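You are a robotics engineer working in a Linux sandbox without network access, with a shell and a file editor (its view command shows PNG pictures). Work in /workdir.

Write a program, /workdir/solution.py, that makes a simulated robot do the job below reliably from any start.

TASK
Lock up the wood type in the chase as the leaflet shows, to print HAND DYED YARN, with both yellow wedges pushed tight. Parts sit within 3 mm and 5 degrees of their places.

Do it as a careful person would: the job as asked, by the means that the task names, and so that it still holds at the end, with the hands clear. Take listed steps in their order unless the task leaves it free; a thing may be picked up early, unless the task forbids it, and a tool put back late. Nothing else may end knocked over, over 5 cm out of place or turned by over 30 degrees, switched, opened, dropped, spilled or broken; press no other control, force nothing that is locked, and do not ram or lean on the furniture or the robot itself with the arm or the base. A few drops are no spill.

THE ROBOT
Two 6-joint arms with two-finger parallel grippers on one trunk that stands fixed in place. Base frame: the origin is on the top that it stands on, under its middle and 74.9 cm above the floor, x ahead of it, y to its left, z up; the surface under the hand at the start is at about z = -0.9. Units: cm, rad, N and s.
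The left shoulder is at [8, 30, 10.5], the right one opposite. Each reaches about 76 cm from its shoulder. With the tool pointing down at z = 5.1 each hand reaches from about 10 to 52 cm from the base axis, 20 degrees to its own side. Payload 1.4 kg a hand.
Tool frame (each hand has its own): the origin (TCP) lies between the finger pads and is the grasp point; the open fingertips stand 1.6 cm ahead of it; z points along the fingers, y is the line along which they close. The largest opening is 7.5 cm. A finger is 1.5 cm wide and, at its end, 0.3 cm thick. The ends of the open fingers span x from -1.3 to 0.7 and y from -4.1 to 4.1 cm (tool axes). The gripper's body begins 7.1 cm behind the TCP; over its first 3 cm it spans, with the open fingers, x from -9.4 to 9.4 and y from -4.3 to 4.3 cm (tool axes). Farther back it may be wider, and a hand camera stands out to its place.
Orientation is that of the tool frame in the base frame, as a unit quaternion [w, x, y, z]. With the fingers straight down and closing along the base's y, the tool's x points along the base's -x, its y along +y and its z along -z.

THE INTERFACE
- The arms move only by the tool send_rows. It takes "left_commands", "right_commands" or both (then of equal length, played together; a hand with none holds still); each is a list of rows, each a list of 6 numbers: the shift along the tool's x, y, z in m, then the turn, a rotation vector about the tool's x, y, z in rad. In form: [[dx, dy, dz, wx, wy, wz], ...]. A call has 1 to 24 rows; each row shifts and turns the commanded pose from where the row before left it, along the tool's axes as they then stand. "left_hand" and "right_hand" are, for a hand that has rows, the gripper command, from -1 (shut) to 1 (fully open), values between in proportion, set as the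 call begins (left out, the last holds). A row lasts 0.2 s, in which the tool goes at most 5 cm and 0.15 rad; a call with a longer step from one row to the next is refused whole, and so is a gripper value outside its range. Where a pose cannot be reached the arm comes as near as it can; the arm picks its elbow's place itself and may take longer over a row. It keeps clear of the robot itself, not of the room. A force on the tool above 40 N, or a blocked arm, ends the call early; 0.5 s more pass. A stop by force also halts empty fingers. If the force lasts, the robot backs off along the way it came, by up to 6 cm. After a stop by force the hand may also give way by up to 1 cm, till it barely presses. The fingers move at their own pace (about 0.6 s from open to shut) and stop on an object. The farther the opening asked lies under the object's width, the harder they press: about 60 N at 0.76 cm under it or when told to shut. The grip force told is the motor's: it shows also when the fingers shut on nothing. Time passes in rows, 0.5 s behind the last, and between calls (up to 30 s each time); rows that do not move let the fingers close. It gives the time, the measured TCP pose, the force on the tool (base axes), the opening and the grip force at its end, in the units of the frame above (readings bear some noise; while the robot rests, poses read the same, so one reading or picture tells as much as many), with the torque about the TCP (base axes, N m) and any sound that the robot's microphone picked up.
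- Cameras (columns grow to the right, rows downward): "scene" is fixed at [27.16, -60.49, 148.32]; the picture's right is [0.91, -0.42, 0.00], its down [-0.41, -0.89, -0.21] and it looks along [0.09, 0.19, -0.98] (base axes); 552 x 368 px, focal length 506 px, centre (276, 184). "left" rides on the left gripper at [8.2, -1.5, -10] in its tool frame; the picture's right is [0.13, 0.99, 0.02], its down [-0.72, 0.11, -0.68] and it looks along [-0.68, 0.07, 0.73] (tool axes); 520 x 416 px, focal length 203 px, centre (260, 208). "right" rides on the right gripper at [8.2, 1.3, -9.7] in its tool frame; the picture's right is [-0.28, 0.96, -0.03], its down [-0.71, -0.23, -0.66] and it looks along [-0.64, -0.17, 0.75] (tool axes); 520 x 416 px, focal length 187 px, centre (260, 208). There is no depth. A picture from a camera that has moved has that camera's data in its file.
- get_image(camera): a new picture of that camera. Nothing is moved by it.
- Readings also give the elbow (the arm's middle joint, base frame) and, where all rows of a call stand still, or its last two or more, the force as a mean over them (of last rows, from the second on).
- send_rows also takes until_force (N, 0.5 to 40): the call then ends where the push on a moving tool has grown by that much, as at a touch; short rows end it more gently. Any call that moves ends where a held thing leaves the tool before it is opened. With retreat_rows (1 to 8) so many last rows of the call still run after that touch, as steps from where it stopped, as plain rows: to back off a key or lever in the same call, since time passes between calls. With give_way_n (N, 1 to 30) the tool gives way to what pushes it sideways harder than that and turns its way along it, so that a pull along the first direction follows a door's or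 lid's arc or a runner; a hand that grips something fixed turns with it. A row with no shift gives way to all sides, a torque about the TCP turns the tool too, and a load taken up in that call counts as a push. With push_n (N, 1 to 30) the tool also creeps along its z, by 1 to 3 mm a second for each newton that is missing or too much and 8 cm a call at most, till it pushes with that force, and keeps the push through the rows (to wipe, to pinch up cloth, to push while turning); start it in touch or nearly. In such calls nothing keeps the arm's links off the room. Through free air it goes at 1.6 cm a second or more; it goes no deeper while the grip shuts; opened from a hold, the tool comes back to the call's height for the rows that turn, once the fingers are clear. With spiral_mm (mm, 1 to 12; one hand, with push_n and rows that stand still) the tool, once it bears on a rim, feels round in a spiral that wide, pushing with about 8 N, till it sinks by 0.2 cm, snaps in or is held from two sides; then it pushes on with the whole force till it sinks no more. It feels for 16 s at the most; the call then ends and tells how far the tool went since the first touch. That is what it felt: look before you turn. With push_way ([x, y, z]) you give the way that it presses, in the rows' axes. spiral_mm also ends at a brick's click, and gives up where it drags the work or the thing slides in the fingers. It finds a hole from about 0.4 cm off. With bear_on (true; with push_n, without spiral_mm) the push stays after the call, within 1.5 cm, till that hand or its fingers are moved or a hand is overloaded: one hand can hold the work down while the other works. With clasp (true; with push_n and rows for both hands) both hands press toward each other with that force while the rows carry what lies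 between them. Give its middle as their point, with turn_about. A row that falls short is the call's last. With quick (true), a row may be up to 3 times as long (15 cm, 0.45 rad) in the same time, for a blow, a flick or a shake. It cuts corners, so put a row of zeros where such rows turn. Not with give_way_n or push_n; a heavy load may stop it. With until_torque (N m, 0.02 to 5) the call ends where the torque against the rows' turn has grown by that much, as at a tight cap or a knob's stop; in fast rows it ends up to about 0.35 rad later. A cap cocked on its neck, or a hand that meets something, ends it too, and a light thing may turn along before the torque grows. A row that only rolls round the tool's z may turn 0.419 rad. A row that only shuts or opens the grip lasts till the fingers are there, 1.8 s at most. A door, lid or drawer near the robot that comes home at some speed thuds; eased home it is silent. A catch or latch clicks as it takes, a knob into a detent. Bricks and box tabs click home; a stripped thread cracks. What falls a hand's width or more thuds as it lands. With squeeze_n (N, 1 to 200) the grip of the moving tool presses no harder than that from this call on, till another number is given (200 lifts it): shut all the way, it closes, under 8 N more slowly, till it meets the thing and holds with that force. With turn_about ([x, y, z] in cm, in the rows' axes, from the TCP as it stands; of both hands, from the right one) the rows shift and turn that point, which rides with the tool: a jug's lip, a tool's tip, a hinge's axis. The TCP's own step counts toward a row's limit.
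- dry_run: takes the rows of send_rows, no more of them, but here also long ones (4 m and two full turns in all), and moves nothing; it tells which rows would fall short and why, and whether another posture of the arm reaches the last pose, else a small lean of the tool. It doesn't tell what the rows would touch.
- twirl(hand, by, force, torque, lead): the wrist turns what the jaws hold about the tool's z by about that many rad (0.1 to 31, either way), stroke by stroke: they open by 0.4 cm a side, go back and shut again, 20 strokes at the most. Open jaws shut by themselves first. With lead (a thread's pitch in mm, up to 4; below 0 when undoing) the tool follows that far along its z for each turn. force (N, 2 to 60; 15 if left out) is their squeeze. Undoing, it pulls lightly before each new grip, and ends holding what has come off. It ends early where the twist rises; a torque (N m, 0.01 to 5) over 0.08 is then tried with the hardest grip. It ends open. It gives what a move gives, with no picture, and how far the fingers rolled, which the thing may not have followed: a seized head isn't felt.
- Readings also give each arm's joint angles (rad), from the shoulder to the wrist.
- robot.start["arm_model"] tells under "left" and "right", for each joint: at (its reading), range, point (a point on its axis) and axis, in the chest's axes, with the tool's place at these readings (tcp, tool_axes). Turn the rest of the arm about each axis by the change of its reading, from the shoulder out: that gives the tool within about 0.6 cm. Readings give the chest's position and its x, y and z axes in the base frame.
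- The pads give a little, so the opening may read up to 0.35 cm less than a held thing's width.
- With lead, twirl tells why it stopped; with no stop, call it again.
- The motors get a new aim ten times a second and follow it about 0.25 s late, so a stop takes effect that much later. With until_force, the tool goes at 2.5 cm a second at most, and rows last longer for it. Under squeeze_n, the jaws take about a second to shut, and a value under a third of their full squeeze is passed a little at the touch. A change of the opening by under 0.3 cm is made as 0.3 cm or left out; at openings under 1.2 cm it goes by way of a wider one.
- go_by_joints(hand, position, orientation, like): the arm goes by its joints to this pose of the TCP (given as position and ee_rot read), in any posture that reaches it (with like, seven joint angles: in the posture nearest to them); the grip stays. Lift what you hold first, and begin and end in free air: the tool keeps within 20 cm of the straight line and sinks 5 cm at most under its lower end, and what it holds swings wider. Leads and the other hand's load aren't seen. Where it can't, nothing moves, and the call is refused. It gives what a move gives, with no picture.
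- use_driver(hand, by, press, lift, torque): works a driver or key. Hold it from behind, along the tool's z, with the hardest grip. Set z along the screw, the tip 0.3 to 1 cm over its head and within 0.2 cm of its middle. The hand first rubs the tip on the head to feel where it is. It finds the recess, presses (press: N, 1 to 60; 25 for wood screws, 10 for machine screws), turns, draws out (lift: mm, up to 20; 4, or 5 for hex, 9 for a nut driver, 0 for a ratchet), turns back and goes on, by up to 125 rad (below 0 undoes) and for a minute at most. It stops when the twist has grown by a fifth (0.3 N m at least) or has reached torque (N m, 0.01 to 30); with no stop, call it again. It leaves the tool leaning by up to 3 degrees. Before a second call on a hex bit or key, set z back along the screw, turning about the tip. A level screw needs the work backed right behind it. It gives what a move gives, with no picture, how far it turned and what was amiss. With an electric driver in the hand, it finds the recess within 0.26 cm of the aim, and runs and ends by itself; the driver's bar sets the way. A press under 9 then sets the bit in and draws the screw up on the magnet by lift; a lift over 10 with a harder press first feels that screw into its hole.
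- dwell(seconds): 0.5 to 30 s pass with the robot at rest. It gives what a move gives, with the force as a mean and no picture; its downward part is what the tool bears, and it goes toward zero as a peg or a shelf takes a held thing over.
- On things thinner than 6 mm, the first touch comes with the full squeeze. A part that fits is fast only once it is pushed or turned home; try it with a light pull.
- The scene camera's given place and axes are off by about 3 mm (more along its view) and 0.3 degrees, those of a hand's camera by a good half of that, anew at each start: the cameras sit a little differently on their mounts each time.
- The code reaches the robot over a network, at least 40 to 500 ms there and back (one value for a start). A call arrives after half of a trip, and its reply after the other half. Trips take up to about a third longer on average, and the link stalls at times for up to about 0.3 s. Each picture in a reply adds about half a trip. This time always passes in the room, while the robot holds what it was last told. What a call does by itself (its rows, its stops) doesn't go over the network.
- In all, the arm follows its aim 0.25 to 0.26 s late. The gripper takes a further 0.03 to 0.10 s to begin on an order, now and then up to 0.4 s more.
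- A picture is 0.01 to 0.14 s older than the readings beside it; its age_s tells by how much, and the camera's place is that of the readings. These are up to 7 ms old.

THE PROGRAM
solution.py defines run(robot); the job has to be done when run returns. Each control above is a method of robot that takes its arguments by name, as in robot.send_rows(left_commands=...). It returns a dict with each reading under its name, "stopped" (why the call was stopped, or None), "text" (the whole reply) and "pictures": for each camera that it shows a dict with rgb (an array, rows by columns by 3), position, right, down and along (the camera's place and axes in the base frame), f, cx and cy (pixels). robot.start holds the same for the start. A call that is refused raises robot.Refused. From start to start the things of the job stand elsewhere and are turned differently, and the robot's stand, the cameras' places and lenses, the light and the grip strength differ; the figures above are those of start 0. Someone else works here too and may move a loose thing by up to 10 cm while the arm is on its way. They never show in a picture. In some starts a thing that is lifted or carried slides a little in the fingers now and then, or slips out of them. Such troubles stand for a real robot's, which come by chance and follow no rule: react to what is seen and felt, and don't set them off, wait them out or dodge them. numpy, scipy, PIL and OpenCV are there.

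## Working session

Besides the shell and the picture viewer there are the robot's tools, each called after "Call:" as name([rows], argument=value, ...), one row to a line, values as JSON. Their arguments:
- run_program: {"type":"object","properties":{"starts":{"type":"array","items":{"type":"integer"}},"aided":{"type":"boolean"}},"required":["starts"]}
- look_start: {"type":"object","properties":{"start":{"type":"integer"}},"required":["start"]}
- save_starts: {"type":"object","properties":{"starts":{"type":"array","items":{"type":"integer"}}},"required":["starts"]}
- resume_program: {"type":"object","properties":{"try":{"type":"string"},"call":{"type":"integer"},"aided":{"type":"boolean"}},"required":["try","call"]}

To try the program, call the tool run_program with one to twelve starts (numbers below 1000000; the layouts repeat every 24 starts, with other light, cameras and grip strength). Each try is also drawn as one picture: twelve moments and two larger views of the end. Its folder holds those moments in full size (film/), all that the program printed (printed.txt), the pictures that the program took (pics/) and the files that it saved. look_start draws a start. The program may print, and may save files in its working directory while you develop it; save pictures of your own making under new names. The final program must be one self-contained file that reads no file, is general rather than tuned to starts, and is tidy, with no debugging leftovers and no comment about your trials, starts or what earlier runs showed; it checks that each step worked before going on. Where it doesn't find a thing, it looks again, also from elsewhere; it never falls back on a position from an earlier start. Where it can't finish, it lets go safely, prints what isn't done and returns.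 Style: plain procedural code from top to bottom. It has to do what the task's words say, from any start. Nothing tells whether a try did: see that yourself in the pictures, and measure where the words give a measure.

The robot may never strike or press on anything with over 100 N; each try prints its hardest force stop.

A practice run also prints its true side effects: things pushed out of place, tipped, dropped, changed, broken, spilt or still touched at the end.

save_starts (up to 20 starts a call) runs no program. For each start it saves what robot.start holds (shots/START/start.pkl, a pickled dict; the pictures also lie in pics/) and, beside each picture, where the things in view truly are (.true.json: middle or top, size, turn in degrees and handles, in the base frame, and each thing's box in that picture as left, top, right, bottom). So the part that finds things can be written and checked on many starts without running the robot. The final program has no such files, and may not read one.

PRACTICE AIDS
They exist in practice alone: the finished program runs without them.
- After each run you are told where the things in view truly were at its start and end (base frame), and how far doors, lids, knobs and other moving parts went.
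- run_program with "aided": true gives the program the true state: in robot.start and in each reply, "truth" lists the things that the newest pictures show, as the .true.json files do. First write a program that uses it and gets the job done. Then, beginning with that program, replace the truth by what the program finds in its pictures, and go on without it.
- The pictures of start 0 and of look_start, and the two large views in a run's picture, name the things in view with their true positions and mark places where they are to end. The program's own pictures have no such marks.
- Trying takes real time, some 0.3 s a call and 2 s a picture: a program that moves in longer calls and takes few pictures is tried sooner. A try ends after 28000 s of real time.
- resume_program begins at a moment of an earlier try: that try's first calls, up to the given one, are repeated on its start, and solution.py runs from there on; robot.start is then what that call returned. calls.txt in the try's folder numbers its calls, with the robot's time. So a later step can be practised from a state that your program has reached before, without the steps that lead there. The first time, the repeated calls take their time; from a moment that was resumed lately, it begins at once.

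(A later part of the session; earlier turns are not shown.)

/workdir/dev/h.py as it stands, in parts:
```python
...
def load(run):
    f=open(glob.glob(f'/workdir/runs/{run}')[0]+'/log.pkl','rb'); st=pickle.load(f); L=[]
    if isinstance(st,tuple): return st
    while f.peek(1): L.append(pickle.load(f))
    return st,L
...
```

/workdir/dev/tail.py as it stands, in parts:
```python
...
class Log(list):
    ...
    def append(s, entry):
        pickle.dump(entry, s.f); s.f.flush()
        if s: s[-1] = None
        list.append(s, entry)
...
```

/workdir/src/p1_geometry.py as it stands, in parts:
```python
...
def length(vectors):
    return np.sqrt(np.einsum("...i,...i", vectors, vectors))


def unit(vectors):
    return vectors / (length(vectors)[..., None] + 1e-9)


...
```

```bash
cd /workdir && cat src/p9_forme.py; grep -n "lose(\|def search_for\|def check_hold\|def look_closely" src/*.py
```

```text
# ---------------------------------------------------------------- pushing parts home

SNUG, TIGHT = 4, 16  # the forces on the wedges


def off_place(step, thing):
    """How far a part is from a step's place, along the chase's axes: x, y and yaw."""
    off = spot_of(inverse(in_chase([*step.spot[:2], 0])) @ thing_frame(thing))
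    return np.r_[off[:2], wrap(off[2] - step.spot[2], thing.shape.period)]


def shortfall(step):
    """How far a step's part has yet to be pushed."""
    off = off_place(step, step.thing)[:2]
    return -off @ spin(2, step.spot[2])[:2, 0] if step.kind == "wedge" else (off * [1, -1]).max()


def excess(step):
    """How much more than is accepted a step's part is short of the left wall and the head. Each push that has not
    helped makes more acceptable."""
    off = off_place(step, step.thing)
    return off[:2] * [1, -1] + abs(off[2]) - np.interp(step.pushes, [0, 1, 3, 4, 8], [0.15, 0.22, 0.35, 0.9, 1.7])


def run_up(thing):
    return 0.3 if "taper" in thing.kind else 0.55


def plan_push(thing, way, distance):
    """To push a part one way: the arm, the frame of its shut fingers as they touch, and how far they can go.
    None if they have no room."""
    frame = thing_frame(thing)
    corners = footprint(thing.kind, spot_of(frame))
    side = (outward(corners) @ way).argmin()
    inward, ends = -outward(corners)[side], corners[[side, (side + 1) % 4]]
    half = length(ends[1] - ends[0]) / 2
    face = shift(*ends.mean(0), frame[2, 3]) @ spin(2, np.arctan2(inward[1], inward[0]))
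    levels = [0.55, 0.95, 1.35] if "taper" in thing.kind or not thing.seated else [0.55]
    yaw, lean, tilt, aside, height = lattice(np.arange(8) * np.pi / 4, [-0.3, -0.15, 0, 0.15, 0.3, 0.45, 0.6],
                                             spread(0.5, 0.17), spread(2, 1) * max(0.25, 0.22 * half), levels).T
    tools = spin(1, -lean) @ spin(0, tilt) @ spin(2, yaw) @ DOWN @ shift(0, 0, -1.5)
    points = apply(tools, SHUT_BALLS[:, :3])
    lift = height * job.x[SIZE] - (points[..., 2] - SHUT_BALLS[:, 3]).min(1)
    heights, fronts = points[..., 2] + lift[:, None], points[..., 0] + SHUT_BALLS[:, 3]
    lead, tip_lead = (np.where(heights < top, fronts, -9).max(1)
                      for top in (thing.shape.top * job.x[SIZE], height[:, None] + 0.65))
    tools = face @ shift(-lead, aside, lift) @ tools
    astray = np.where(heights < height[:, None] + 0.65, abs(points[..., 1] + aside[:, None]), 9).min(1)
    awkward = (3 * np.maximum(lead - tip_lead, 0) + 5 * (height - 0.55) ** 2
               + 2 * lean ** 2 + 3 * tilt ** 2 + 1.2 * abs(np.sin(2 * yaw))
               + 2 * (aside / max(half, 1)) ** 2 + 8 * np.maximum(astray + 0.2 - half, 0) + tried_before(tools))
    awkward[lead < -1] = np.inf  # the fingertips would pass over the part
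    plans = []
    for arm in job.arms:
        costs = awkward + strain(arm, None, shift(*(-run_up(thing) * way)) @ tools, 0) + 2 * (not arm.at_work)
        fair = np.argsort(costs)[:150]
        for far in [distance, *np.arange(1.5, distance - 1.5, 1.5)]:
            total = (costs[fair] + 0.5 * strain(arm, thing, shift(*(far * way)) @ tools[fair], 0)
                     + 2 * (distance - far) ** 0.5)
            plans.append((total.min(), arm, tools[fair[total.argmin()]], far))
    cost, *plan = min(plans, key=lambda plan: plan[0])
    note("push plan", plan[0].name, cost, plan[2])
    return plan if np.isfinite(cost) else None


def get_behind(thing, way, distance):
    """Brings shut fingers down behind a part. Returns the plan for the push, brought up to date."""
    plan, back = plan_push(thing, way, distance), -run_up(thing) * way
    if not plan:
        raise Trouble(f"the fingers find no room beside the {thing.kind}")
    arm, tool, far = plan
    beside = inverse(thing_frame(thing)) @ tool
    travel(arm, reachable(arm, shift(*back, 2.8) @ tool), 0)
    look(arm)
    tool = thing_frame(thing) @ beside
    descend(arm, shift(*back, 2.2) @ tool, 0.15)
    glide(arm, shift(*back) @ tool, within=0.25)
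    return arm, tool, far


def back_off(arm, way):
    tool = shift(*(-0.4 * way)) @ tool_frame(arm)
    glide(arm, shift(0, 0, [0, HOVER]) @ tool, within=np.inf)


def push_home(step, axis):
    """Pushes a part to the left wall (axis 0) or to the head (axis 1), and a little the other way too."""
    homeward = (thing_frame(job.chase)[:2, :2] * [-1, 1]).T
    way, distance = homeward[axis], max((off_place(step, step.thing)[:2] * [1, -1])[axis], 0)
    arm, tool, _ = get_behind(step.thing, way, distance)
    glide(arm, [tool, shift(*((distance + 0.7) * way + 0.35 * homeward[1 - axis])) @ tool], 0.35)
    note("pushed", axis, distance)
    if step.pushes[axis] > 2:
        job.failed.append(tool)
    back_off(arm, way)
    closed = off_place(step, step.thing) * [1 - axis, axis, 0.8]
    job.x[step.thing.slot[:3]] -= thing_frame(job.chase)[:3, :3] @ closed
    loosen(step.thing, 0.2 + 0.2 * distance, 0.2 / length(step.thing.shape.outline).max())
    check_on(arm, step.thing)


def press(arm, line, way, force):
    """Presses the fingertips with a force (x, y, z), keeping them on the line that runs one way through a tool
    frame. Returns how far along it they are."""
    off = (apply(tool_frame(arm), TIP) - apply(line, TIP))[0]
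    astray = off - (off @ way) * way
    q = reachable(arm, shift(*(off - astray)) @ line)
    lead = leverage(arm, q, force - 0.25 * length(force) * np.tanh(astray / 0.5))
    aim = q + arm.bias + lead + FRICTION_LAG * np.tanh(lead * STIFFNESS / length(force) / 10) / 2
    send(arm, [*np.linspace(arm.aim, aim, 4)[1:], aim])
    return (apply(tool_frame(arm), TIP) - apply(line, TIP))[0] @ way


def relax(arm):
    send(arm, np.linspace(arm.aim, arm.q, 5)[1:])


def drive_wedge(step):
    """Pushes a wedge along its wall until it goes no farther under the step's force, bearing down on it so that
    it does not climb. Where the hand lacks room for the whole way, it pushes part of the way."""
    place, wedge = in_chase(step.spot), step.thing
    way = place[:3, 0]
    distance = max((place - thing_frame(wedge))[:3, 3] @ way, 0)
    arm, tool, far = get_behind(wedge, way[:2], distance)
    if far < distance:
        glide(arm, [tool, shift(*(far * way)) @ tool], 0.4)
        back_off(arm, way[:2])
        job.x[wedge.slot[:2]] += (far - 0.4) * way[:2]
        loosen(wedge, 0.4, 0.05)
        check_on(arm, wedge)
        return
    home = shift(*((place - thing_frame(wedge)) @ [-2.15, 0, 0, 1])[:2]) @ tool
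    glide(arm, [tool, shift(*(0.4 * way)) @ home], 0.4)
    for force in [*np.arange(3, step.force, 2.5), step.force]:
        along = press(arm, home, way, force * (way - [0, 0, 0.4]))
        note("press", force, along, apply(inverse(place) @ tool_frame(arm), TIP)[0], place[:3, :3].T @ LOG[-1]["r"][arm.name + "_wrist_force"])
        if along > 0.9:
            break
    relax(arm)
    glide(arm, shift(*((along - 0.9) * way)) @ home, 0.4)
    rise(arm, HOVER)
    job.x[wedge.slot[:3]] = spot_of(shift(*(min(along, 0) * way)) @ place)
    reset_doubt(wedge, [0.3, 0.3, 0.04, 0.12, 0.01, 0.04])
    may_have_slid(way * (0.1 + max(along, 0)) * step.force / TIGHT)
    step.pushes[0] += 1
    step.firm = force > (SNUG + TIGHT) / 2
    check_on(arm, wedge, 1 + (step.force == TIGHT))


def may_have_slid(move):
    """Allows for the whole forme having been pushed along or turned."""
    for share, turn in ((1, 0), (0, length(move) / 20)):
        change = np.zeros(len(job.x))
        for thing in forme():
            x, y = job.x[thing.slot[:2]] - job.x[job.chase.slot[:2]]
            change[thing.slot[:3]] = share * move + turn * np.array([-y, x, 1])
        job.cov += np.outer(change, change)


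def end_lifts(wedge):
    """How far a wedge's two ends stand above the chase's floor."""
    return apply(inverse(in_chase([0, 0, 0])) @ thing_frame(wedge), lattice([-2.15, 2.15], [0], [0]))[:, 2]


def get_on_top(thing, along):
    """Brings shut fingers down to just above a part's top. Returns the arm and the frame in which they touch it."""
    top = apply(shape_frame(thing), np.array([[along, 0, thing.shape.top]]) + [*thing.shape.outline.mean(0), 0])[0]
    yaw, tilt = lattice(spread(3, 0.25), spread(0.6, 0.1)).T
    tools = shift(*top) @ spin(2, yaw) @ DOWN @ spin(1, tilt) @ shift(0, 0, -1.6)
    costs = np.array([strain(arm, thing, tools, 0) + 3 * abs(tilt) + (not arm.at_work) for arm in job.arms])
    if np.isinf(costs.min()):
        raise Trouble(f"the top of the {thing.kind} cannot be reached")
    arm, tool = job.arms[costs.min(1).argmin()], tools[costs.min(0).argmin()]
    travel(arm, reachable(arm, shift(0, 0, 2.5) @ tool), 0)
    descend(arm, shift(0, 0, 0.5) @ tool, 0.15)
    return arm, tool


def tamp(wedge):
    """Presses down a wedge that has climbed."""
    (arm, tool), down = get_on_top(wedge, 2 * end_lifts(wedge).argmax() - 1), np.array([0, 0, -1.0])
    for force in (3, 8, 14, 20):
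        press(arm, tool, down, force * down)
    relax(arm)
    rise(arm, HOVER)
    lay(wedge, job.x[wedge.slot[:3]])


def nudge(thing, tries):
    """Moves a part that is hemmed in to where it has more room: from behind if the fingers fit, else by its top."""
    rim = apply(shape_frame(thing), skin(thing.shape)) * [1, 1, 0] + [0, 0, job.x[LEVEL] + 1.3]
    moves = np.vstack([1.8 * COMPASS, 3 * COMPASS]) @ thing_frame(job.chase)[:3, :3].T
    room = room_around(rim + np.linspace(moves / 3, moves, 3)[:, :, None], 0, [thing])
    merits = job.chance.normal(room.mean((0, 2)) + room[-1].mean(1), 0.01 * min(tries, 5) ** 2)
    moves = moves[np.argsort(-merits), :2]
    for move in 1.8 * unit(moves[:4]):
        if plan_push(thing, unit(move), length(move)):
            arm, tool, far = get_behind(thing, unit(move), length(move))
            glide(arm, [tool, shift(*(far * unit(move))) @ tool], 0.35)
            note("shove", thing.kind, move, far)
            break
    else:
        (arm, tool), move = get_on_top(thing, 0), moves[0]
        note("nudge", thing.kind, move)
        glide(arm, tool, 0.3, force=(0, 0, -4))
        glide(arm, shift(*move) @ tool, 0.4, force=(0, 0, -4))
    job.failed.append(tool)
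    rise(arm, HOVER)
    job.x[thing.slot[:2]] += 0.7 * move
    lose(thing, 1.5)


# ---------------------------------------------------------------- the job

def check_on(arm, thing, count=1, stray=2):
    """Looks at a part so many times, and from elsewhere if need be. One that does not show counts as lost."""
    before, views = job.looks, [look(arm)]
    while len(views) < (count if thing.seen > before else 4) and views[-1]:
        views.append(look_closely(job.x[thing.slot[:3]], views))
    if thing.seen <= before:
        lose(thing, stray)
        raise Trouble(f"the {thing.kind} is gone")


def find_chase_again():
    """Looks for a chase that may have been moved, with what lies in it."""
    spot, before = job.x[job.chase.slot[:3]], job.looks
    views = list(islice(sweep(spot[:2], 20), 4))
    if job.chase.seen <= before:
        move = at_spot(find_chase([soften(view) for view in views + [scene_view()]], spot, 12)) @ inverse(at_spot(spot))
        note("chase moved", spot_of(move @ at_spot(spot)) - spot)
        for thing in forme():
            job.x[thing.slot[:3]] = spot_of(move @ thing_frame(thing))
            loosen(thing, 0.5, 0.05)
        go_over(views)
    job.chase.misses = 0


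def search_for(kind, middle, radius, count, in_chase_too=True):
    """Looks for one more part of a kind, in so many views round a middle. True if it is found."""
    family, lack = next(kinds for kinds in FAMILIES if kind in kinds), lacking(kind)
    views, but = list(islice(sweep(middle, radius), count)), job.chase if in_chase_too else None
    for find in take_stock(views, [family], but)[:3] if views else []:
        if lacking(kind) >= lack:
            for _ in range(2):
                views += filter(None, [look_closely(find.spot, views)])
            take_stock(views[-3:], [family], but)
    go_over(views[-5:])
    return lacking(kind) < lack


def leaflet_steps():
    """The parts in the leaflet's order, with their spots in the chase, whose head is at +y."""
    steps = []
    (left, foot), (right, head) = -INSIDE / 2, INSIDE / 2
    y = head
    for line in LINES:
        if line != LINES[0]:
            steps.append(("strip", [left + 6.705, y - STRIP_WIDTH / 2, 0]))
            y -= STRIP_WIDTH
        x = left
        for letter in line:
            steps.append((letter, [x + LETTER_WIDTH[letter] / 2, y - LETTER_LENGTH / 2, 0]))
            x += LETTER_WIDTH[letter]
        y -= LETTER_LENGTH
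    steps += [("dark taper", [x + 1.553, head - 7.475, -np.pi / 2]), ("red taper", [left + 6.68, y - 1.475, 0]),
              ("wedge", [right - 0.86, head - 7.475, np.pi / 2 - HALF_TAPER]),
              ("wedge", [left + 6.68, foot + 0.86, np.pi + HALF_TAPER])]
    return [Record(kind=kind, spot=np.array(spot), thing=None, done=False, force=SNUG, fetches=0, drags=0, landings=0,
                   stuck=0, inspections=0, pushes=[0, 0], firm=False) for kind, spot in steps]


def loose_parts(step):
    return [thing for thing in job.things if upright_kind(thing) == step.kind
            and not any(thing is other.thing for other in job.steps if other is not step)]


def fetch(step):
    """Takes up the handiest part for a step, or first draws it to where it can be taken."""
    for _ in range(2):
        for thing in job.things:
            if (not loose_parts(step) and step.kind in LETTERS and thing.kind in LETTERS
                    and lacking(thing.kind) < 0 and not thing.seated):
                read_again(thing)
        if not loose_parts(step):
            for thing in job.things:
                if "taper" in step.kind and "taper" in thing.kind and not thing.seated:
                    forget(thing)
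            search_for(step.kind, job.middle, 55, 24, step.fetches > 0)
    if not loose_parts(step):
        raise GiveUp(f"no {step.kind} is to be seen")
    if any(near_place(step, thing) for thing in loose_parts(step)):
        return
    parts = sorted(loose_parts(step), key=lambda thing: -thing.trust)
    in_the_way = [thing for thing in parts if job.x[thing.slot[3]]]
    parts = in_the_way or parts[:max(len(parts) + min(lacking(step.kind), 0), 1) + step.stuck // 4]
    set_fixtures(max(0.5 - 0.25 * step.stuck, -0.25))
    plans = [(*(plan_pick(step, thing) if thing.kind == step.kind else plan_turn(thing)), thing) for thing in parts]
    cost, arm, hold, easiest, thing = min(plans, key=lambda plan: plan[0])
    if step.kind in FAMILIES[1] and thing.kind != step.kind and not in_the_way and roll_over(thing):
        return
    if np.isinf(cost) or easiest > 3.5 + step.drags and remoteness(thing_frame(thing)[None, :3, 3]) > 2:
        drag_cost, *plan = min(((*plan_drag(thing), thing) for thing in parts if not job.x[thing.slot[3]]),
                               key=lambda plan: plan[0], default=[np.inf])
        if drag_cost < min(6 + 1.5 * step.stuck, 20):
            note("drag", step.kind, job.x[thing.slot[:3]], easiest, drag_cost, plan[2])
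            step.drags += 1
            drag(*plan)
            return
    if np.isinf(cost):
        step.stuck, step.pushes = step.stuck + 1, [0, 0]
        if job.x[thing.slot[3]] or thing.kind != step.kind:
            return nudge(thing, step.stuck)
        raise Trouble(f"the {step.kind} cannot be reached")
    note("fetch", step.kind, job.x[thing.slot[:3]], arm.name, cost, "at", hold[:3, 3], "z", hold[:3, 2], "y", hold[:3, 1])
    step.thing, step.fetches, step.landings, step.pushes = thing, step.fetches + 1, 0, [0, 0]
    take_up(arm, thing, hold)


def near_place(step, thing):
    """Whether a part lies in the chase so that pushing will bring it to a step's place."""
    off = off_place(step, thing)
    return (thing.kind == step.kind and thing.seated and abs(off[2]) < 0.4
            and length(off[:2]) < (7.5 if step.kind == "wedge" else 2.6))


def advance(step):
    """Does the next thing that a step needs. True when it needs nothing more."""
    if step.thing and step.thing.holder:
        arm = step.thing.holder
        if step.thing.kind != step.kind:
            turn_up(step.thing)
            return False
        deliver(step, step.thing)
        check_on(arm, step.thing)
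        return False
    step.thing = next((thing for thing in loose_parts(step) if near_place(step, thing)), None)
    if step.thing is None:
        note("off", step.kind, "loose")
        fetch(step)
        return False
    off = off_place(step, step.thing)
    note("off", step.kind, off * [1, 1, 57.3], end_lifts(step.thing) if step.kind == "wedge" else "")
    if step.kind == "wedge":
        if step.pushes[1] < 2 and end_lifts(step.thing).max() > 0.25:
            step.pushes = [0, step.pushes[1] + 1]
            tamp(step.thing)
        elif step.pushes[0] < (3 if shortfall(step) > (0.25 if step.force == TIGHT else 3) else 1):
            drive_wedge(step)
        else:
            return True
        return False
    if (step.done or (off[:2] * [1, -1]).min() < -0.33) and step.inspections < 2:
        step.inspections += 1
        inspect(step.thing)
    elif excess(step).max() > 0:
        axis = excess(step).argmax()
        step.pushes[axis] += 1
        push_home(step, axis)
    elif step.kind == "dark taper" and step.inspections < 5 and is_perched(step):
        step.inspections += 1
        inspect(step.thing)
    else:
        return True
    return False


def regroup():
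    """After a trouble, gets the hands clear and checks on whatever is in doubt."""
    for arm in job.arms:
        if arm.held and arm.gap < 0.4:
            thing = arm.held
            let_go(thing)
            lose(thing, 4)
        recover(arm)
        if tool_frame(arm)[2, 3] < job.x[LEVEL] + HOVER + 1:
            rise(arm, job.x[LEVEL] + HOVER + 2.5 - tool_frame(arm)[2, 3])
    if job.chase.misses > 2:
        find_chase_again()
    for thing in job.things:
        if any(step.done and thing is step.thing for step in job.steps):
            continue
        if thing.empty_grips > 1:
            job.phantoms.append(footprint(thing.kind, job.x[thing.slot[:3]]))
            forget(thing)
        elif thing.misses > 2 and thing is not job.chase and not any(arm.held for arm in job.arms):
            check_on(max(job.arms, key=lambda arm: arm.at_work), thing, stray=0)


def still_done(step):
    return (step.done and any(thing is step.thing for thing in job.things) and near_place(step, step.thing)
            and (step.kind == "wedge" or job.steps[-2].done or excess(step).max() < 0.7))


def next_step():
    return next((step for step in job.steps if not still_done(step)), None)


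def carry_out(step):
    """Works at a step until it is done, or, with its part still on the table, an earlier step has come undone."""
    trouble = None
    for _ in range(60):
        try:
            if trouble:
                regroup()
            trouble = None
            find_lost()
            step.done = advance(step)
            begun = step.thing and (step.thing.holder or step.thing.seated)
            if step.done or not begun and next_step() is not step:
                return
        except Trouble as new_trouble:
            trouble = new_trouble
            note("TROUBLE", trouble)
    raise GiveUp(trouble or f"the {step.kind} will not go into its place")


def lock_up():
    """Puts the parts in, with the wedges snug, and then pushes the wedges tight."""
    for _ in range(2 * len(job.steps)):
        if next_step():
            carry_out(next_step())
        elif job.steps[-1].force < TIGHT:
            for step in job.steps[-2:]:
                step.force, step.done, step.pushes = TIGHT, False, [0, 0]
    for step in job.steps:  # dev
        note("end", step.kind, off_place(step, step.thing) * [1, 1, 57.3], end_lifts(step.thing) if step.kind == "wedge" else "")


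def put_aside(arm):
    """Sets down on the table what a hand still holds."""
    for _ in range(4):
        try:
            regroup()
            if arm.held:
                frames, costs = free_frames(arm.held)
                costs = costs + strain(arm, arm.held, frames @ planning_hold(arm.held), arm.gap + 1.5)
                set_down(arm.held, lambda _: shift(0, 0, [0.5, -0.15]) @ frames[costs.argmin()], False)
            return
        except Trouble:
            continue


def run(robot):
    begin(robot)
    try:
        survey()
        lock_up()
    except (GiveUp, Trouble) as reason:
        print("Giving up:", reason)
    for arm in job.arms:
        if arm.held:
            put_aside(arm)
    park_both()
    for number, step in enumerate(job.steps, 1):
        # The dark taper shows poorly in the chase, but its wedge gets home only if the taper is home too.
        if not still_done(step) or step.kind != "dark taper" and abs(shortfall(step)) > 0.3:
            print(f"Not done: part {number} ({step.kind}) is not in its place.")
        elif step.kind == "wedge" and not step.firm:
            print(f"Not done: part {number} (wedge) is not tight.")
src/p5_track.py:155:def check_hold(view, thing):
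src/p7_survey.py:365:def look_closely(spot, views=(), apart=8, side=(0, 0, 1), arms=None):
src/p8z_fallen.py:171:def lose(thing, stray):
src/p8z_fallen.py:228:        lose(thing, 1.5)
src/p8z_fallen.py:256:    lose(thing, 1.5 if "taper" in thing.kind else 0)
src/p9_forme.py:212:    lose(thing, 1.5)
src/p9_forme.py:223:        lose(thing, stray)
src/p9_forme.py:241:def search_for(kind, middle, radius, count, in_chase_too=True):
src/p9_forme.py:376:            lose(thing, 4)
```

```bash
cd /workdir && sed -n '/^def look_closely/,/^def [a-z_]*(.*$/p' src/p7_survey.py | head -5; awk '/^def (look_closely|search_for|check_hold|check_on|send)\(/{p=1;print;next} /^def /{p=0} p' src/*.py; sed -n 640,690p runs/053_start89/calls.txt | tr '\n' ';'
```

```text
def look_closely(spot, views=(), apart=8, side=(0, 0, 1), arms=None):
    """A close view of a spot, if there is one, from one side and so far apart from the given views."""
    target = np.r_[spot[:2], job.x[LEVEL] + 2]
    earlier = np.reshape([view.frame[:3, 3] for view in views], (-1, 3))
    choices = []
def check_hold(view, thing):
    """Sees whether a held part has slid down in the fingers. Returns how clearly it shows there."""
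    tool, frame = tool_frame(thing.holder), thing_frame(thing)
    drop, along, swing = lattice(np.arange(-0.5, 1.8, 0.07), spread(0.3, 0.1), spread(0.24, 0.03)).T
    pivot = tool @ shift(*TIP[0])
    frames = pivot @ spin(1, swing) @ inverse(pivot) @ shift(*np.outer(tool[:2, 0], along), -drop) @ frame
    agree, count = wire_scores(view, wire_field(view, 0.8), thing.shape.wires, frames @ scaled(job.x[SIZE]))
    scores = agree / (count + 2) - 0.08 * np.tanh(abs(drop) / 0.3) - 0.3 * abs(along) - 0.4 * abs(swing)
    held = apply(inverse(frames) @ tool, TIP)[:, 0, 2] < thing.shape.top * job.x[SIZE] + 0.4
    slid = drop[np.where(held, scores, -9).argmax()]
    note("slid", slid, scores.max(), scores[abs(drop) < 0.15].max())
    if abs(slid) > 0.35:
        thing.grip = inverse(tool) @ shift(0, 0, -slid) @ frame
    return scores.max()


def send(arm, aims, gap=None, **options):
    """Sends joint aims as rows. Rows have four decimals; what is rounded off goes into the next one."""
    aims = np.vstack([arm.aim, np.clip(aims, LOWEST - [0, 0, 0.1, 0, 0, 0] + 0.005, HIGHEST - 0.005)])
    shifts, turns = step_sizes(links(arm, aims)[3])
    pieces = 1 + np.maximum(length(shifts) / 4.6, length(turns) / 0.14).astype(int)
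    aims = np.vstack([arm.aim] + [np.linspace(a, b, n + 1)[1:] for a, b, n in zip(aims, aims[1:], pieces)])
    shifts, turns = step_sizes(links(arm, aims)[3])
    total = arm.unsent + np.cumsum(np.c_[shifts / 100, turns], 0)
    rows, arm.unsent = np.diff(total.round(4), axis=0, prepend=0).round(4), total[-1] - total[-1].round(4)
    if gap is not None:
        options[arm.name + "_hand"] = float(np.clip(gap / 3.75 - 1, -1, 1))
    for part in np.array_split(np.arange(len(rows)), (len(rows) + 23) // 24):
        try:
            reply = job.robot.send_rows(**{arm.name + "_commands": rows[part].tolist()}, **options)
        except job.robot.Refused as refusal:
            raise Trouble(f"a move was refused: {refusal}") from None
        take_readings(reply)
        arm.aim = aims[part[-1] + 1]
        if reply["stopped"] or "out of reach" in reply["text"]:
            job.failed.append(true_links(arm, aims[-1], job.x)[3])
            arm.aim, arm.adrift = arm.q, True
            if "left the tool" in reply["text"]:
                arm.gap = 0
            raise Trouble(reply["stopped"] or "the arm fell short")
        if "leant on" in reply["text"]:
            job.failed.append(true_links(arm, aims[-1], job.x)[3])
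            raise Trouble("the arm has brushed against something")


def look_closely(spot, views=(), apart=8, side=(0, 0, 1), arms=None):
    """A close view of a spot, if there is one, from one side and so far apart from the given views."""
    target = np.r_[spot[:2], job.x[LEVEL] + 2]
    earlier = np.reshape([view.frame[:3, 3] for view in views], (-1, 3))
    choices = []
    for arm in arms or job.arms:
        eyes = (links(arm, job.postures)[3] @ arm.mount)[:, :3, 3]
        quality = view_quality(arm, job.postures, target + lattice([-3, 0, 3], [-3, 0, 3], [0])).mean(1)
        facing = np.maximum(unit(eyes - target) @ side, 0) ** (3 - 2 * side[2])
        choices.append((arm, job.postures, quality * facing * cdist(eyes, earlier).min(1, initial=apart)))
    return look_from_best(choices)


def check_on(arm, thing, count=1, stray=2):
    """Looks at a part so many times, and from elsewhere if need be. One that does not show counts as lost."""
    before, views = job.looks, [look(arm)]
    while len(views) < (count if thing.seen > before else 4) and views[-1]:
        views.append(look_closely(job.x[thing.slot[:3]], views))
    if thing.seen <= before:
        lose(thing, stray)
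        raise Trouble(f"the {thing.kind} is gone")


def search_for(kind, middle, radius, count, in_chase_too=True):
    """Looks for one more part of a kind, in so many views round a middle. True if it is found."""
    family, lack = next(kinds for kinds in FAMILIES if kind in kinds), lacking(kind)
    views, but = list(islice(sweep(middle, radius), count)), job.chase if in_chase_too else None
    for find in take_stock(views, [family], but)[:3] if views else []:
        if lacking(kind) >= lack:
            for _ in range(2):
                views += filter(None, [look_closely(find.spot, views)])
            take_stock(views[-3:], [family], but)
    go_over(views[-5:])
    return lacking(kind) < lack


640 1511.1 s send_rows;641 1514.3 s send_rows;642 1516.6 s send_rows;643 1517.6 s send_rows;644 1519.0 s send_rows;645 1522.0 s send_rows;646 1522.1 s get_image;647 1525.1 s send_rows;648 1525.2 s get_image;649 1528.2 s send_rows;650 1528.2 s get_image;651 1531.2 s send_rows;652 1534.0 s send_rows;653 1537.0 s send_rows;654 1540.2 s send_rows;655 1541.1 s go_by_joints;656 1545.7 s send_rows;657 1545.8 s get_image;658 1549.3 s send_rows;659 1550.1 s go_by_joints;660 1550.2 s get_image;661 1554.9 s send_rows;662 1558.9 s send_rows;663 1559.0 s get_image;664 1563.9 s send_rows;665 1564.0 s get_image;666 1583.8 s get_image;667 1589.4 s send_rows;668 1589.5 s get_image;669 1592.6 s send_rows;670 1592.7 s get_image;671 1596.1 s send_rows;672 1596.2 s get_image;673 1599.6 s send_rows;674 1599.7 s get_image;675 1603.8 s send_rows;676 1603.9 s get_image;677 1612.5 s send_rows;678 1615.9 s send_rows;679 1616.0 s get_image;680 1619.1 s send_rows;681 1620.9 s send_rows;682 1621.0 s get_image;683 1624.0 s send_rows;684 1626.9 s send_rows;685 1630.1 s send_rows;686 1633.1 s send_rows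;687 1633.9 s go_by_joints;688 1634.0 s get_image;689 1636.8 s send_rows;690 1638.6 s send_rows;
```

```bash
cd /workdir && awk '/^def (survey|take_stock|forget|new_thing|lacking|upright_kind|take_bearings|begin)\(/{p=1;print;next} /^def /{p=0} p' src/*.py; cat dev/build.py; ls dev | tr '\n' ' '
```

```text
def new_thing(kind, spot, doubt, score=0.0):
    """A thing's states are x, y, yaw, its height over the table and two tilts."""
    thing = Record(kind=kind, shape=SHAPES[kind], holder=None, grip=None, score=score, trust=score, misses=0,
                   seen=-1, empty_grips=0, poor_holds=0, seated=False, certain=False)
    thing.slot = new_states([*spot, 0, 0, 0], [doubt, doubt, 0.15, 0, 0, 0])
    job.things.append(thing)
    return thing


def forget(thing):
    reset_doubt(thing, np.zeros(6))
    job.things = [other for other in job.things if other is not thing]


def upright_kind(thing):
    return thing.kind.split(" fallen")[0]


def lacking(kind):
    return NEEDED.count(kind) - sum(upright_kind(thing) == kind for thing in job.things)


def take_stock(views, families=FAMILIES, but=None):
    """Adds the things that the views show beside the known ones. Returns the finds that want a closer look."""
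    doubtful = []
    for kinds in families:
        faint = []
        finds = discover(views, kinds, [thing for thing in job.things if thing is not but])
        sticks = kinds == FAMILIES[1]
        for find in sorted(finds, key=lambda find: -find.score - sticks * 2 * min(find.lead, 0.1)):
            if sticks and lacking(find.kind) <= 0:  # in hard light one stick may look like another
                for other in find.others[::-1]:
                    if lacking(other.kind) > 0 and other.score > max(find.score - 0.15, 0.47):
                        find.kind, find.spot, find.lead = other.kind, other.spot, 0
            wanted = lacking(find.kind) > 0
            sure = find.score > 0.55 and find.weight > 1.2 and find.lead > 0.04
            if wanted:
                well_read = find.kind in LETTERS and len(views) > 22 and find.weight > 3 and find.lead > 0.05
                enough = 0.38 if well_read else 0.45
            else:
                enough = 0.55 if find.kind in NEEDED else 0.37 if find.kind in LETTERS else 0.45
            if find.score > enough and find.weight > 0.4:
                lay(new_thing(find.kind, find.spot, 0.3, find.score), find.spot)
                doubtful += [find] * (not sure and (find.kind in NEEDED or find.kind[0] == "O"))
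            elif find.score > (0.3 if wanted else 0.4):
                faint.append(find)
        doubtful += faint[:2 * sum(lacking(kind) for kind in kinds if lacking(kind) > 0)]
    return sorted(doubtful, key=lambda find: -find.score)


# ---------------------------------------------------------------- looking about

def begin(robot):
    job.robot, job.chance, job.looks = robot, np.random.default_rng(0), 0
    job.x, job.cov, job.things = np.zeros(0), np.zeros((0, 0)), []
    job.steps, job.failed, job.phantoms, job.lost = leaflet_steps(), [], [], []
    new_states([-0.45, 1], [0.5, 0.05])
    job.arms = [new_arm("left", 1, robot.start), new_arm("right", -1, robot.start)]
    job.postures = random_postures()
    for arm in job.arms:
        arm.lens = new_view(robot.start["pictures"][arm.name], arm)
        arm.window = cv2.erode(arm.lens.image[..., 3], np.ones((31, 31)), borderValue=0)[..., None]


def take_bearings(arm, views):
    """Learns an arm's errors. If it has taken few of the views, it adds some of the letters nearest to it."""
    own = [view for view in views if view.arm is arm]
    spots = sorted((job.x[thing.slot[:2]] for thing in job.things), key=lambda spot: length(spot - [30, 30 * arm.side]))
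    for spot in spots[:max(5 - len(own), 0)]:
        if view := look_closely(spot, own, 16, arms=[arm]):
            own.append(view)
            views.append(view)
    sight_fingers(arm, [arm.lens] + own)


def survey():
    """Finds the leaflet, so as to keep clear of it, then the chase and the parts."""
    scenes, close_views = [soften(scene_view(job.robot.start))], [soften(arm.lens) for arm in job.arms]
    job.leaflet = find_leaflet(scenes, close_views)
    set_fixtures(2)
    park_both()
    scenes.append(soften(scene_view()))
    job.leaflet = find_leaflet(scenes, close_views)
    set_fixtures(2)
    front = (at_spot(job.leaflet) @ shift(0, -23))[:2, 3]
    middle = job.middle = find_chase(scenes, front, 20)[:2]
    note("leaflet", job.leaflet, "chase", middle)
    views, round_trip = [], sweep(middle, 55)
    for view in islice(round_trip, 20):
        views.append(view)
        discover_letters(view)
    for arm in job.arms:
        take_bearings(arm, views)
    go_over(views)
    soft = [soften(view) for view in views]
    job.leaflet = refine_pose(soft + scenes, 2, leaflet_pairs, job.leaflet, 0.4)
    set_fixtures(0.5)
    job.chase = new_thing("chase", find_chase(soft + scenes, front, 20), 0.3)
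    job.middle = job.x[job.chase.slot[:2]]
    note("leaflet", job.leaflet, "chase", job.x[job.chase.slot[:3]], job.x[:2])
    checked = []
    for attempt in range(5):
        for thing in job.things:
            if thing is not job.chase:
                forget(thing)
        doubtful = [find for find in take_stock(views) if all(length((find.spot - spot)[:2]) > 3 for spot in checked)]
        note("stock", len(views), [k for k in set(NEEDED) if lacking(k)], [(f.kind, f.spot[:2].round(), round(f.score, 2), round(f.weight, 1), round(f.lead, 2)) for f in doubtful])
        complete = all(lacking(kind) <= 0 for kind in NEEDED)
        go_over(views[-20:])
        if complete and not doubtful or attempt == 4:
            break
        for find in doubtful[:5]:
            checked.append(find.spot)
            for _ in range(2):
                views += filter(None, [look_closely(find.spot, views)])
        views += islice(round_trip, 0 if complete else 6)
    job.easy = easy_ground()
    job.ground = np.vstack([job.x[thing.slot[:2]] for thing in job.things] + FEET)
    note("things", *[f"{t.kind}:{t.score:.2f}" for t in job.things])


# ---------------------------------------------------------------- planning how to carry a part

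HOVER = 4.5


"""build.py [dev|final] [extra dev file]"""
import sys,glob,re
src=''.join(open(f).read() for f in sorted(glob.glob('/workdir/src/p*.py')))
if sys.argv[1]=='final':
    src=''.join(l for l in src.splitlines(True) if not l.lstrip().startswith('note(') and not l.rstrip().endswith('# dev'))
elif sys.argv[1]=='resume':
    import pickle,base64
    S=pickle.load(open(f'/workdir/runs/{sys.argv[2]}/snaps.pkl','rb')); n=max(k for k in S if k<=int(sys.argv[3])); print('call',n)
    src+=open('/workdir/dev/tail.py').read()+f"BLOB = {base64.b64encode(S[n])!r}\ndef main(robot):\n    restore(robot, BLOB)\n    lock_up()\n"+''.join(open(f).read() for f in sys.argv[4:])
else:
    src+=open('/workdir/dev/tail.py').read()+''.join(open(f).read() for f in sys.argv[2:])
compile(src,'solution.py','exec'); open('/workdir/solution.py','w').write(src); print(len(src.splitlines()),'lines')
all.sh at.py b1.py b1.sh b2.py b3.py b4.py b5.py b6.py b7.py ba.py build.py c1.py c2.py c3.py c4.py c5.py c6.py cm.py cu.py d1.py e1.py e2.py e3.py e4.py ed.py end.py err.py f1.py f2.py f3.py f4.py f5.py f6.py far.py fit0.py fits.pkl g1.py grips.py h.py hold.py k0.py k1.py l1.py l10.py l11.py l12.py l13.py l14.py l15.py l16.py l17.py l18.py l19.py l2.py l20.py l3.py l4.py l5.py l6.py l7.py l8.py l9.py leaf.py lf.py lib0.py lint.py m_blind.py m_drag.py m_drop.py m_dry.py m_inject.py m_one.py m_perch.py m_roll.py m_survey.py mv.py pm.py q1.py q2.py q3.py q4.py q5.py r1.py roll.py s1.py s1.sh s2.py s3.py sg.py short.py show.py slide.py solution_037.py.txt solution_038.py.txt solution_045.py.txt solution_053.py.txt sv.py t1.py t2.py t3.py t4.py t5.py t6.py tail.py tr.py u.py ver.py verm.py w1.py w2.py wrap.py x1.py x2.py y1.py y2.py y3.py y4.py y5.py y6.py y7.py y8.py y9.py z1.py z2.py z3.py z4.py z5.py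 z6.py z7.py 
```

```bash
cd /workdir && cat dev/m_drop.py dev/m_inject.py; cat dev/tail.py
```

```text
def toss(thing, rng, near):
    arm = thing.holder
    for _ in range(300):
        if near: frame = in_chase([*rng.uniform(-11, 11, 2), rng.uniform(-3.1, 3.1)])
        else:
            frames = free_frames(thing)[0]; frame = frames[rng.integers(len(frames))]
        frame = frame @ shift(0, 0, rng.uniform(4, 7)) @ spin(0, rng.normal(0, 0.4)) @ spin(1, rng.normal(0, 0.4) * (thing.kind not in FAMILIES[1]))
        q = joints_for(arm, frame @ hold_of(thing))
        if slack(q) > 0.1 and clearance(arm, q[None], arm.gap + 1, load=thing)[0] > 1: break
    travel(arm, q); set_gap(arm, arm.gap + 1); set_gap(arm, 0)
    note("tossed", thing.kind, frame[:3, 3], frame[2, 2])
    return frame[:2, 3] + rng.normal(0, 2, 2)
def main(robot):
    begin(robot); survey(); rng = np.random.default_rng(int(abs(job.middle[0]) * 1000))
    for step in job.steps[:5]:
        carry_out(step)
    keep_case("strip", look_round(job.x[step.thing.slot[:2]]), job.x[step.thing.slot[:2]], 1, step.thing)
    for n, j in enumerate([9, 16, 6, 14, 7, 17, 11, 15, 10, 12]):
        step = job.steps[j]
        try:
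            for _ in range(3):
                if not (step.thing and step.thing.holder): fetch(step)
            thing = step.thing
            middle = toss(thing, rng, rng.random() < 0.55)
            let_go(thing); forget(thing)
            if not find_fallen(step.kind, middle, 4): continue
            for _ in range(3):
                thing = step.thing = job.things[-1]
                if "fallen" not in thing.kind or not thing.kind.startswith(step.kind): break
                cost, arm, hold, _ = plan_turn(thing); note("plan turn", cost, hold)
                if np.isinf(cost): break
                take_up(arm, thing, hold); turn_up(step.kind, thing)
        except (Trouble, GiveUp, AttributeError) as trouble:
            note("TROUBLE", trouble)
            for arm in job.arms: put_aside(arm)
    park_both()

plain_set_down = set_down
DROPS = []
def set_down(thing, way_down, in_place):
    rng = np.random.default_rng(len(LOG) + int(abs(job.middle[0]) * 1000))
    if in_place and DROPS.count(thing.kind) < 1 and rng.random() < (0.25 if thing.kind in LETTERS else 0.45):
        arm = thing.holder
        for _ in range(300):
            frame = way_down(hold_of(thing))[0]
            frame = shift(*rng.normal(0, 3.5, 2), rng.uniform(4, 7)) @ frame @ spin(2, rng.normal(0, 0.4)) @ spin(0, rng.normal(0, 0.25)) @ spin(1, rng.normal(0, 0.25) * (thing.kind not in FAMILIES[1]))
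            q = joints_for(arm, frame @ hold_of(thing))
            if slack(q) > 0.1 and clearance(arm, q[None], arm.gap + 1, load=thing)[0] > 1:
                DROPS.append(thing.kind)
                travel(arm, q); set_gap(arm, arm.gap + 1); set_gap(arm, 0)
                raise Trouble("TOSSED " + thing.kind)
    plain_set_down(thing, way_down, in_place)


# ======== development only
import pickle, time, traceback
np.set_printoptions(precision=2, suppress=True, linewidth=200, legacy="1.25")
import faulthandler, resource
class Log(list):
    f = open("log.pkl", "wb")
    def append(s, entry):
        pickle.dump(entry, s.f); s.f.flush()
        if s: s[-1] = None
        list.append(s, entry)
LOG, NOTES, LIMIT = Log(), open("notes.txt", "w"), 2000
faulthandler.enable(NOTES)
def note(*a):
    print(f"{len(LOG)} " + " ".join(f"{v:.2f}" if isinstance(v, float) else str(v) for v in a), file=NOTES, flush=True)
class Logged:
    def __init__(s, robot): s.robot, s.start, s.Refused = robot, robot.start, robot.Refused
    def __getattr__(s, name):
        def call(**kw):
            if len(LOG) > LIMIT: raise KeyboardInterrupt("cut off")
            try: r = getattr(s.robot, name)(**kw)
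            except s.Refused as e:
                LOG.append(dict(name=name, kw=kw, refused=str(e))); note("REFUSED", name, e); raise
            if name == "get_image": TRUTH[:] = TRUTH[-4:] + [r.get("truth", [])]
            c = dict(r); c["pictures"] = {k: {**p, "rgb": cv2.imencode(".png", p["rgb"])[1]} for k, p in r.get("pictures", {}).items()}
            LOG.append(dict(name=name, kw=kw, r=c, x=job.x.copy(), things=[(t.kind, t.slot, thing_frame(t), bool(t.holder)) for t in job.things]))
            if r.get("stopped") or "out of reach" in r["text"]: note("STOP", r["stopped"], r["text"][-420:].replace("\n", " "))
            return r
        return call
SNAPS = {}
def snap():
    import zlib
    keep = [(a.lens, a.window) for a in job.arms]
    for a in job.arms: a.lens = Record(f=a.lens.f, centre=a.lens.centre)
    SNAPS.setdefault(len(LOG), zlib.compress(pickle.dumps({k: v for k, v in vars(job).items() if k not in ("robot", "postures")}), 1))
    for a, k in zip(job.arms, keep): a.lens, a.window = k
def keep_case(kind, views, middle, stray, but=None):
    snap(); pickle.dump(dict(call=len(LOG), kind=kind, middle=middle, stray=stray, but=but and but.slot[0], truth=[l for l in TRUTH[-4:]],
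        views=[dict(arm=v.arm.name, f=v.f, rgb=v.rgb, centre=v.centre, frame=v.frame, gap=v.gap, q=v.q) for v in views]), CASES); CASES.flush()
CASES, TRUTH = open("cases.pkl", "wb"), []
plain_advance = advance
def advance(step):
    snap()
    return plain_advance(step)
def restore(robot, blob):
    import zlib, base64
    job.robot, job.chance = robot, np.random.default_rng(0)
    state = pickle.loads(zlib.decompress(base64.b64decode(blob)))
    job.arms = state["arms"]; job.postures = random_postures(); vars(job).update(state)
plain_run = globals().get("run")
def run(robot):
    t0, c0 = time.time(), time.process_time()
    pickle.dump(dict(robot.start), Log.f)
    try: (globals().get("main") or plain_run)(Logged(robot))
    except BaseException as e: print("CRASH", repr(e)[:200]); note(traceback.format_exc())
    finally:
        print("calls", len(LOG), "real %.0f cpu %.0f mem %d" % (time.time() - t0, time.process_time() - c0, resource.getrusage(0).ru_maxrss // 1024))
        pickle.dump(SNAPS, open("snaps.pkl", "wb"))
```

```bash
cd /workdir && ls -d runs/0{46,47,48,49,50,51,52}* | wc -l; grep -h "TROUBLE" runs/0{39,40,41,42,43,44,46,47,48,49,50,51,52}*/notes.txt | cut -d' ' -f2- | cut -c1-70 | sort | uniq -c | sort -rn | head -40; grep -c "sits badly" runs/0{39,40,41,42,43,44,46,47,48,49,50,51,52}*/notes.txt | grep -v ":0"; grep "score \|located" runs/05[012]*/notes.txt | cut -c1-150
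```

```text
36
     57 TROUBLE the fingers find no room beside the strip
     56 TROUBLE there is nowhere to put the Y down
     55 TROUBLE the D cannot be reached
     35 TROUBLE the arm fell short
      9 TROUBLE the A cannot be reached
      3 TROUBLE the strip cannot be reached
      3 TROUBLE the D is gone
      3 TROUBLE something is in the way down
      2 TROUBLE there is no clear way for the arm
      2 TROUBLE the strip is not where it was
      2 TROUBLE the dark taper sits badly in the fingers
      2 TROUBLE the arm has brushed against something
      2 TROUBLE the N is not where it was
      2 TROUBLE the N is gone
      2 TROUBLE the D is not where it was
      2 TROUBLE the A sits badly in the fingers
      2 TROUBLE stopped in row 8 (left hand): the held thing left the tool; th
      2 TROUBLE stopped in row 3 (right hand): the held thing left the tool; t
      2 TROUBLE a pose is out of reach
      1 TROUBLE the wedge is gone
      1 TROUBLE the strip is gone
      1 TROUBLE the strip does not show
      1 TROUBLE the red taper has moved
      1 TROUBLE the red taper cannot be reached
      1 TROUBLE the fingers have missed the red taper
      1 TROUBLE the Y sits badly in the fingers
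      1 TROUBLE the Y is not where it was
      1 TROUBLE the Y is gone
      1 TROUBLE the H is not where it was
      1 TROUBLE the H is gone
      1 TROUBLE the E does not show
      1 TROUBLE the D fallen on face 0 is not where it was
      1 TROUBLE the D does not show
      1 TROUBLE the A does not show
      1 TROUBLE stopped in row 8 (right hand): the arm was blocked (arm near t
      1 TROUBLE stopped in row 7 (right hand): the held thing left the tool; t
      1 TROUBLE stopped in row 7 (left hand): the held thing left the tool; th
      1 TROUBLE stopped in row 17 (right hand): the held thing left the tool; 
      1 TROUBLE stopped in row 16 (right hand): the held thing left the tool; 
      1 TROUBLE stopped in row 16 (left hand): the held thing left the tool; t
runs/051_start1200/notes.txt:1
runs/052_start308/notes.txt:2
runs/052_start315/notes.txt:2
runs/050_start1209/notes.txt:385 score N 0.64
runs/050_start1209/notes.txt:385 located N [35.3  18.72 -1.41  0.43 -0.07  0.07] False 0.64
runs/050_start1209/notes.txt:403 score N 0.58
runs/050_start1209/notes.txt:403 located N [35.92 16.05  2.23  0.36  0.02 -0.1 ] False 0.58
runs/050_start1214/notes.txt:359 score D 0.55
runs/050_start1214/notes.txt:366 located D fallen on face 0 [43.75 16.94 -0.58  2.91 -0.02  0.02] False 0.55
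runs/050_start1214/notes.txt:395 score D 0.59
runs/050_start1214/notes.txt:395 located D fallen on face 2 [30.63  6.2   2.53  0.    0.    0.  ] False 0.59
runs/050_start1214/notes.txt:424 score D 0.58
runs/050_start1214/notes.txt:429 located D fallen on face 0 [30.22  7.42 -1.42  0.    0.    0.  ] False 0.58
runs/050_start1214/notes.txt:457 score D 0.58
runs/050_start1214/notes.txt:457 located D fallen on face 2 [28.39 12.9   2.96  0.    0.    0.  ] False 0.58
runs/050_start1214/notes.txt:500 score D 0.57
runs/050_start1214/notes.txt:505 located D fallen on face 0 [25.39 -1.45 -0.09  0.    0.    0.  ] False 0.57
runs/050_start1214/notes.txt:535 score D 0.81
runs/050_start1214/notes.txt:535 located D [33.1  -2.68  0.01  0.    0.    0.  ] False 0.81
runs/050_start1214/notes.txt:992 score red taper 0.21
runs/051_start303/notes.txt:803 score wedge 0.41
runs/051_start303/notes.txt:803 located wedge [ 23.61 -27.58   1.71   0.5    0.     0.  ] True 0.41
runs/051_start305/notes.txt:335 score D 0.87
runs/051_start305/notes.txt:335 located D [ 43.84 -27.22  -0.57   0.5    0.     0.  ] True 0.87
runs/052_start313/notes.txt:514 score A 0.79
runs/052_start313/notes.txt:514 located A [ 28.37 -26.74  -1.01   0.56   0.     0.  ] True 0.79
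runs/052_start315/notes.txt:294 score Y 0.62
runs/052_start315/notes.txt:294 located Y [19.76 14.59  1.67  0.    0.    0.  ] False 0.62ls: cannot access 'runs/046*': No such file or directory
ls: cannot access 'runs/047*': No such file or directory
ls: cannot access 'runs/048*': No such file or directory
grep: runs/046*/notes.txt: No such file or directory
grep: runs/047*/notes.txt: No such file or directory
grep: runs/048*/notes.txt: No such file or directory
grep: runs/046*/notes.txt: No such file or directory
grep: runs/047*/notes.txt: No such file or directory
grep: runs/048*/notes.txt: No such file or directory
```

```bash
cd /workdir && cat > dev/dr1.py <<'E'
exec(open('/workdir/dev/h.py').read())
import re
for f in sorted(glob.glob('runs/*/notes.txt')):
    t=open(f).read()
    hits=[int(m.group(1)) for m in re.finditer(r'^(\d+) TROUBLE stopped.*left the tool',t,re.M)]
    if not hits or not os.path.exists(f[:-9]+'log.pkl'): continue
    L=[]
    with open(f[:-9]+'log.pkl','rb') as g:
        try:
            while 1: L.append(pickle.load(g))
        except Exception as e: pass
    for n in hits:
        e=L[n]; hand='left' if 'left_commands' in e['kw'] else 'right'
        held=[(k,F) for k,s,F,h in e['things'] if h]
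        if not held: continue
        kind=held[0][0]
        p0=np.array(next(L[i]['r'][hand+'_position'] for i in range(n-1,0,-1) if hand+'_position' in L[i].get('r',{}))); p1=np.array(e['r'][hand+'_position'])
        loc=[m for m in re.finditer(r'^(\d+) located (.*?) \[ *(\S+) +(\S+)',t,re.M) if n<int(m.group(1))<n+45]
        sc=[m.group(0) for m in re.finditer(r'^(\d+) score .*',t,re.M) if n<int(m.group(1))<n+45]
        way=unit((p1-p0)[:2]); off=np.array([float(loc[0].group(3)),float(loc[0].group(4))])-p1[:2] if loc else np.array([np.nan]*2)
        print(f[5:-10],n,kind,e['r']['stopped'][:18],len(e['kw'][hand+'_commands']),'gone %.1f z %.1f'%(length((p1-p0)[:2]),p1[2]),'along %.1f aside %.1f'%(off@way,off@[-way[1],way[0]]),sc[:2])
E
python dev/dr1.py
```

```text
Traceback (most recent call last):
  File "/workdir/dev/dr1.py", line 13, in <module>
    e=L[n]; hand='left' if 'left_commands' in e['kw'] else 'right'
      ~^^^
IndexError: list index out of range
```

```bash
cd /workdir && sed -i 's/    for n in hits:/    for n in [h for h in hits if h<len(L)]:/' dev/dr1.py && python dev/dr1.py; df -h /workdir | tail -1
```

```text
021_start20 581 dark taper stopped in row 10  12 gone 0.2 z 5.8 along nan aside nan []
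022_start30 588 R fallen on face 0 stopped in row 9 ( 12 gone 0.1 z 6.5 along nan aside nan []
023_start22 1229 wedge stopped in row 7 ( 12 gone 0.1 z 6.5 along 2.8 aside 4.7 ['1240 score wedge 0.49']
023_start49 63 D stopped in row 8 ( 12 gone 0.2 z 5.3 along 0.9 aside -1.1 ['73 score D 0.81']
023_start49 260 E stopped in row 9 ( 12 gone 0.1 z 5.8 along -0.2 aside 1.8 ['270 score E 0.74']
023_start49 578 A stopped in row 8 ( 12 gone 0.2 z 8.2 along nan aside nan []
023_start50 124 A stopped in row 7 ( 12 gone 0.0 z 5.7 along -0.5 aside -0.1 ['134 score A 0.78']
023_start50 536 Y stopped in row 9 ( 16 gone 14.2 z 6.4 along -3.4 aside 0.9 ['546 score Y 0.58']
023_start50 582 dark taper stopped in row 5 ( 12 gone 0.1 z 4.8 along -0.1 aside 1.7 ['591 score dark taper 0.50']
024_start57 625 strip fallen on face 1 stopped in row 7 ( 12 gone 0.2 z 5.2 along -1.7 aside -1.4 ['634 score strip 0.43']
024_start57 1080 red taper stopped in row 7 ( 14 gone 8.8 z 7.3 along -2.9 aside 0.3 ['1089 score red taper 0.64']
024_start58 115 N stopped in row 9 ( 12 gone 0.1 z 6.2 along -0.1 aside 1.7 ['125 score N 0.86']
024_start58 1014 D stopped in row 7 ( 12 gone 0.2 z 6.3 along -6.8 aside -21.9 ['1041 score A 0.28', '1049 score A 0.33']
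036_start41 919 dark taper stopped in row 6 ( 12 gone 0.3 z 4.3 along -1.6 aside -0.1 ['929 score dark taper 0.69']
036_start58 352 Y stopped in row 8 ( 12 gone 0.0 z 8.1 along 0.0 aside 0.0 ['363 score Y 0.63']
036_start58 418 D stopped in row 7 ( 12 gone 0.1 z 8.9 along nan aside nan ['447 score Y 0.30', '457 score Y 0.30']
036_start58 680 Y stopped in row 7 ( 12 gone 0.1 z 5.9 along 0.9 aside -0.2 ['689 score Y 0.67', '707 score Y 0.73']
036_start58 697 Y stopped in row 7 ( 12 gone 0.2 z 6.2 along 0.8 aside -0.7 ['707 score Y 0.73']
040_start74 656 dark taper stopped in row 7 ( 12 gone 0.0 z 7.2 along 0.2 aside -3.3 ['665 score dark taper 0.45']
050_start1209 376 N stopped in row 7 ( 12 gone 0.1 z 5.0 along 0.0 aside 0.3 ['385 score N 0.64', '403 score N 0.58']
050_start1209 393 N stopped in row 8 ( 12 gone 0.2 z 6.2 along -1.3 aside -2.4 ['403 score N 0.58']
050_start1214 348 D stopped in row 16  22 gone 13.2 z 11.5 along -1.9 aside -2.1 ['359 score D 0.55']
050_start1214 981 red taper stopped in row 14  16 gone 14.1 z 6.0 along nan aside nan ['992 score red taper 0.21']
051_start305 326 D stopped in row 17  24 gone 27.5 z 6.4 along -3.6 aside 0.9 ['335 score D 0.87']
052_start313 504 A stopped in row 16  16 gone 20.1 z 6.6 along 1.2 aside 1.9 ['514 score A 0.79']
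052_start315 284 Y stopped in row 8 ( 12 gone 0.1 z 5.9 along 0.4 aside -1.3 ['294 score Y 0.62']
/dev/vda        252G   28G   54G  35% /
```

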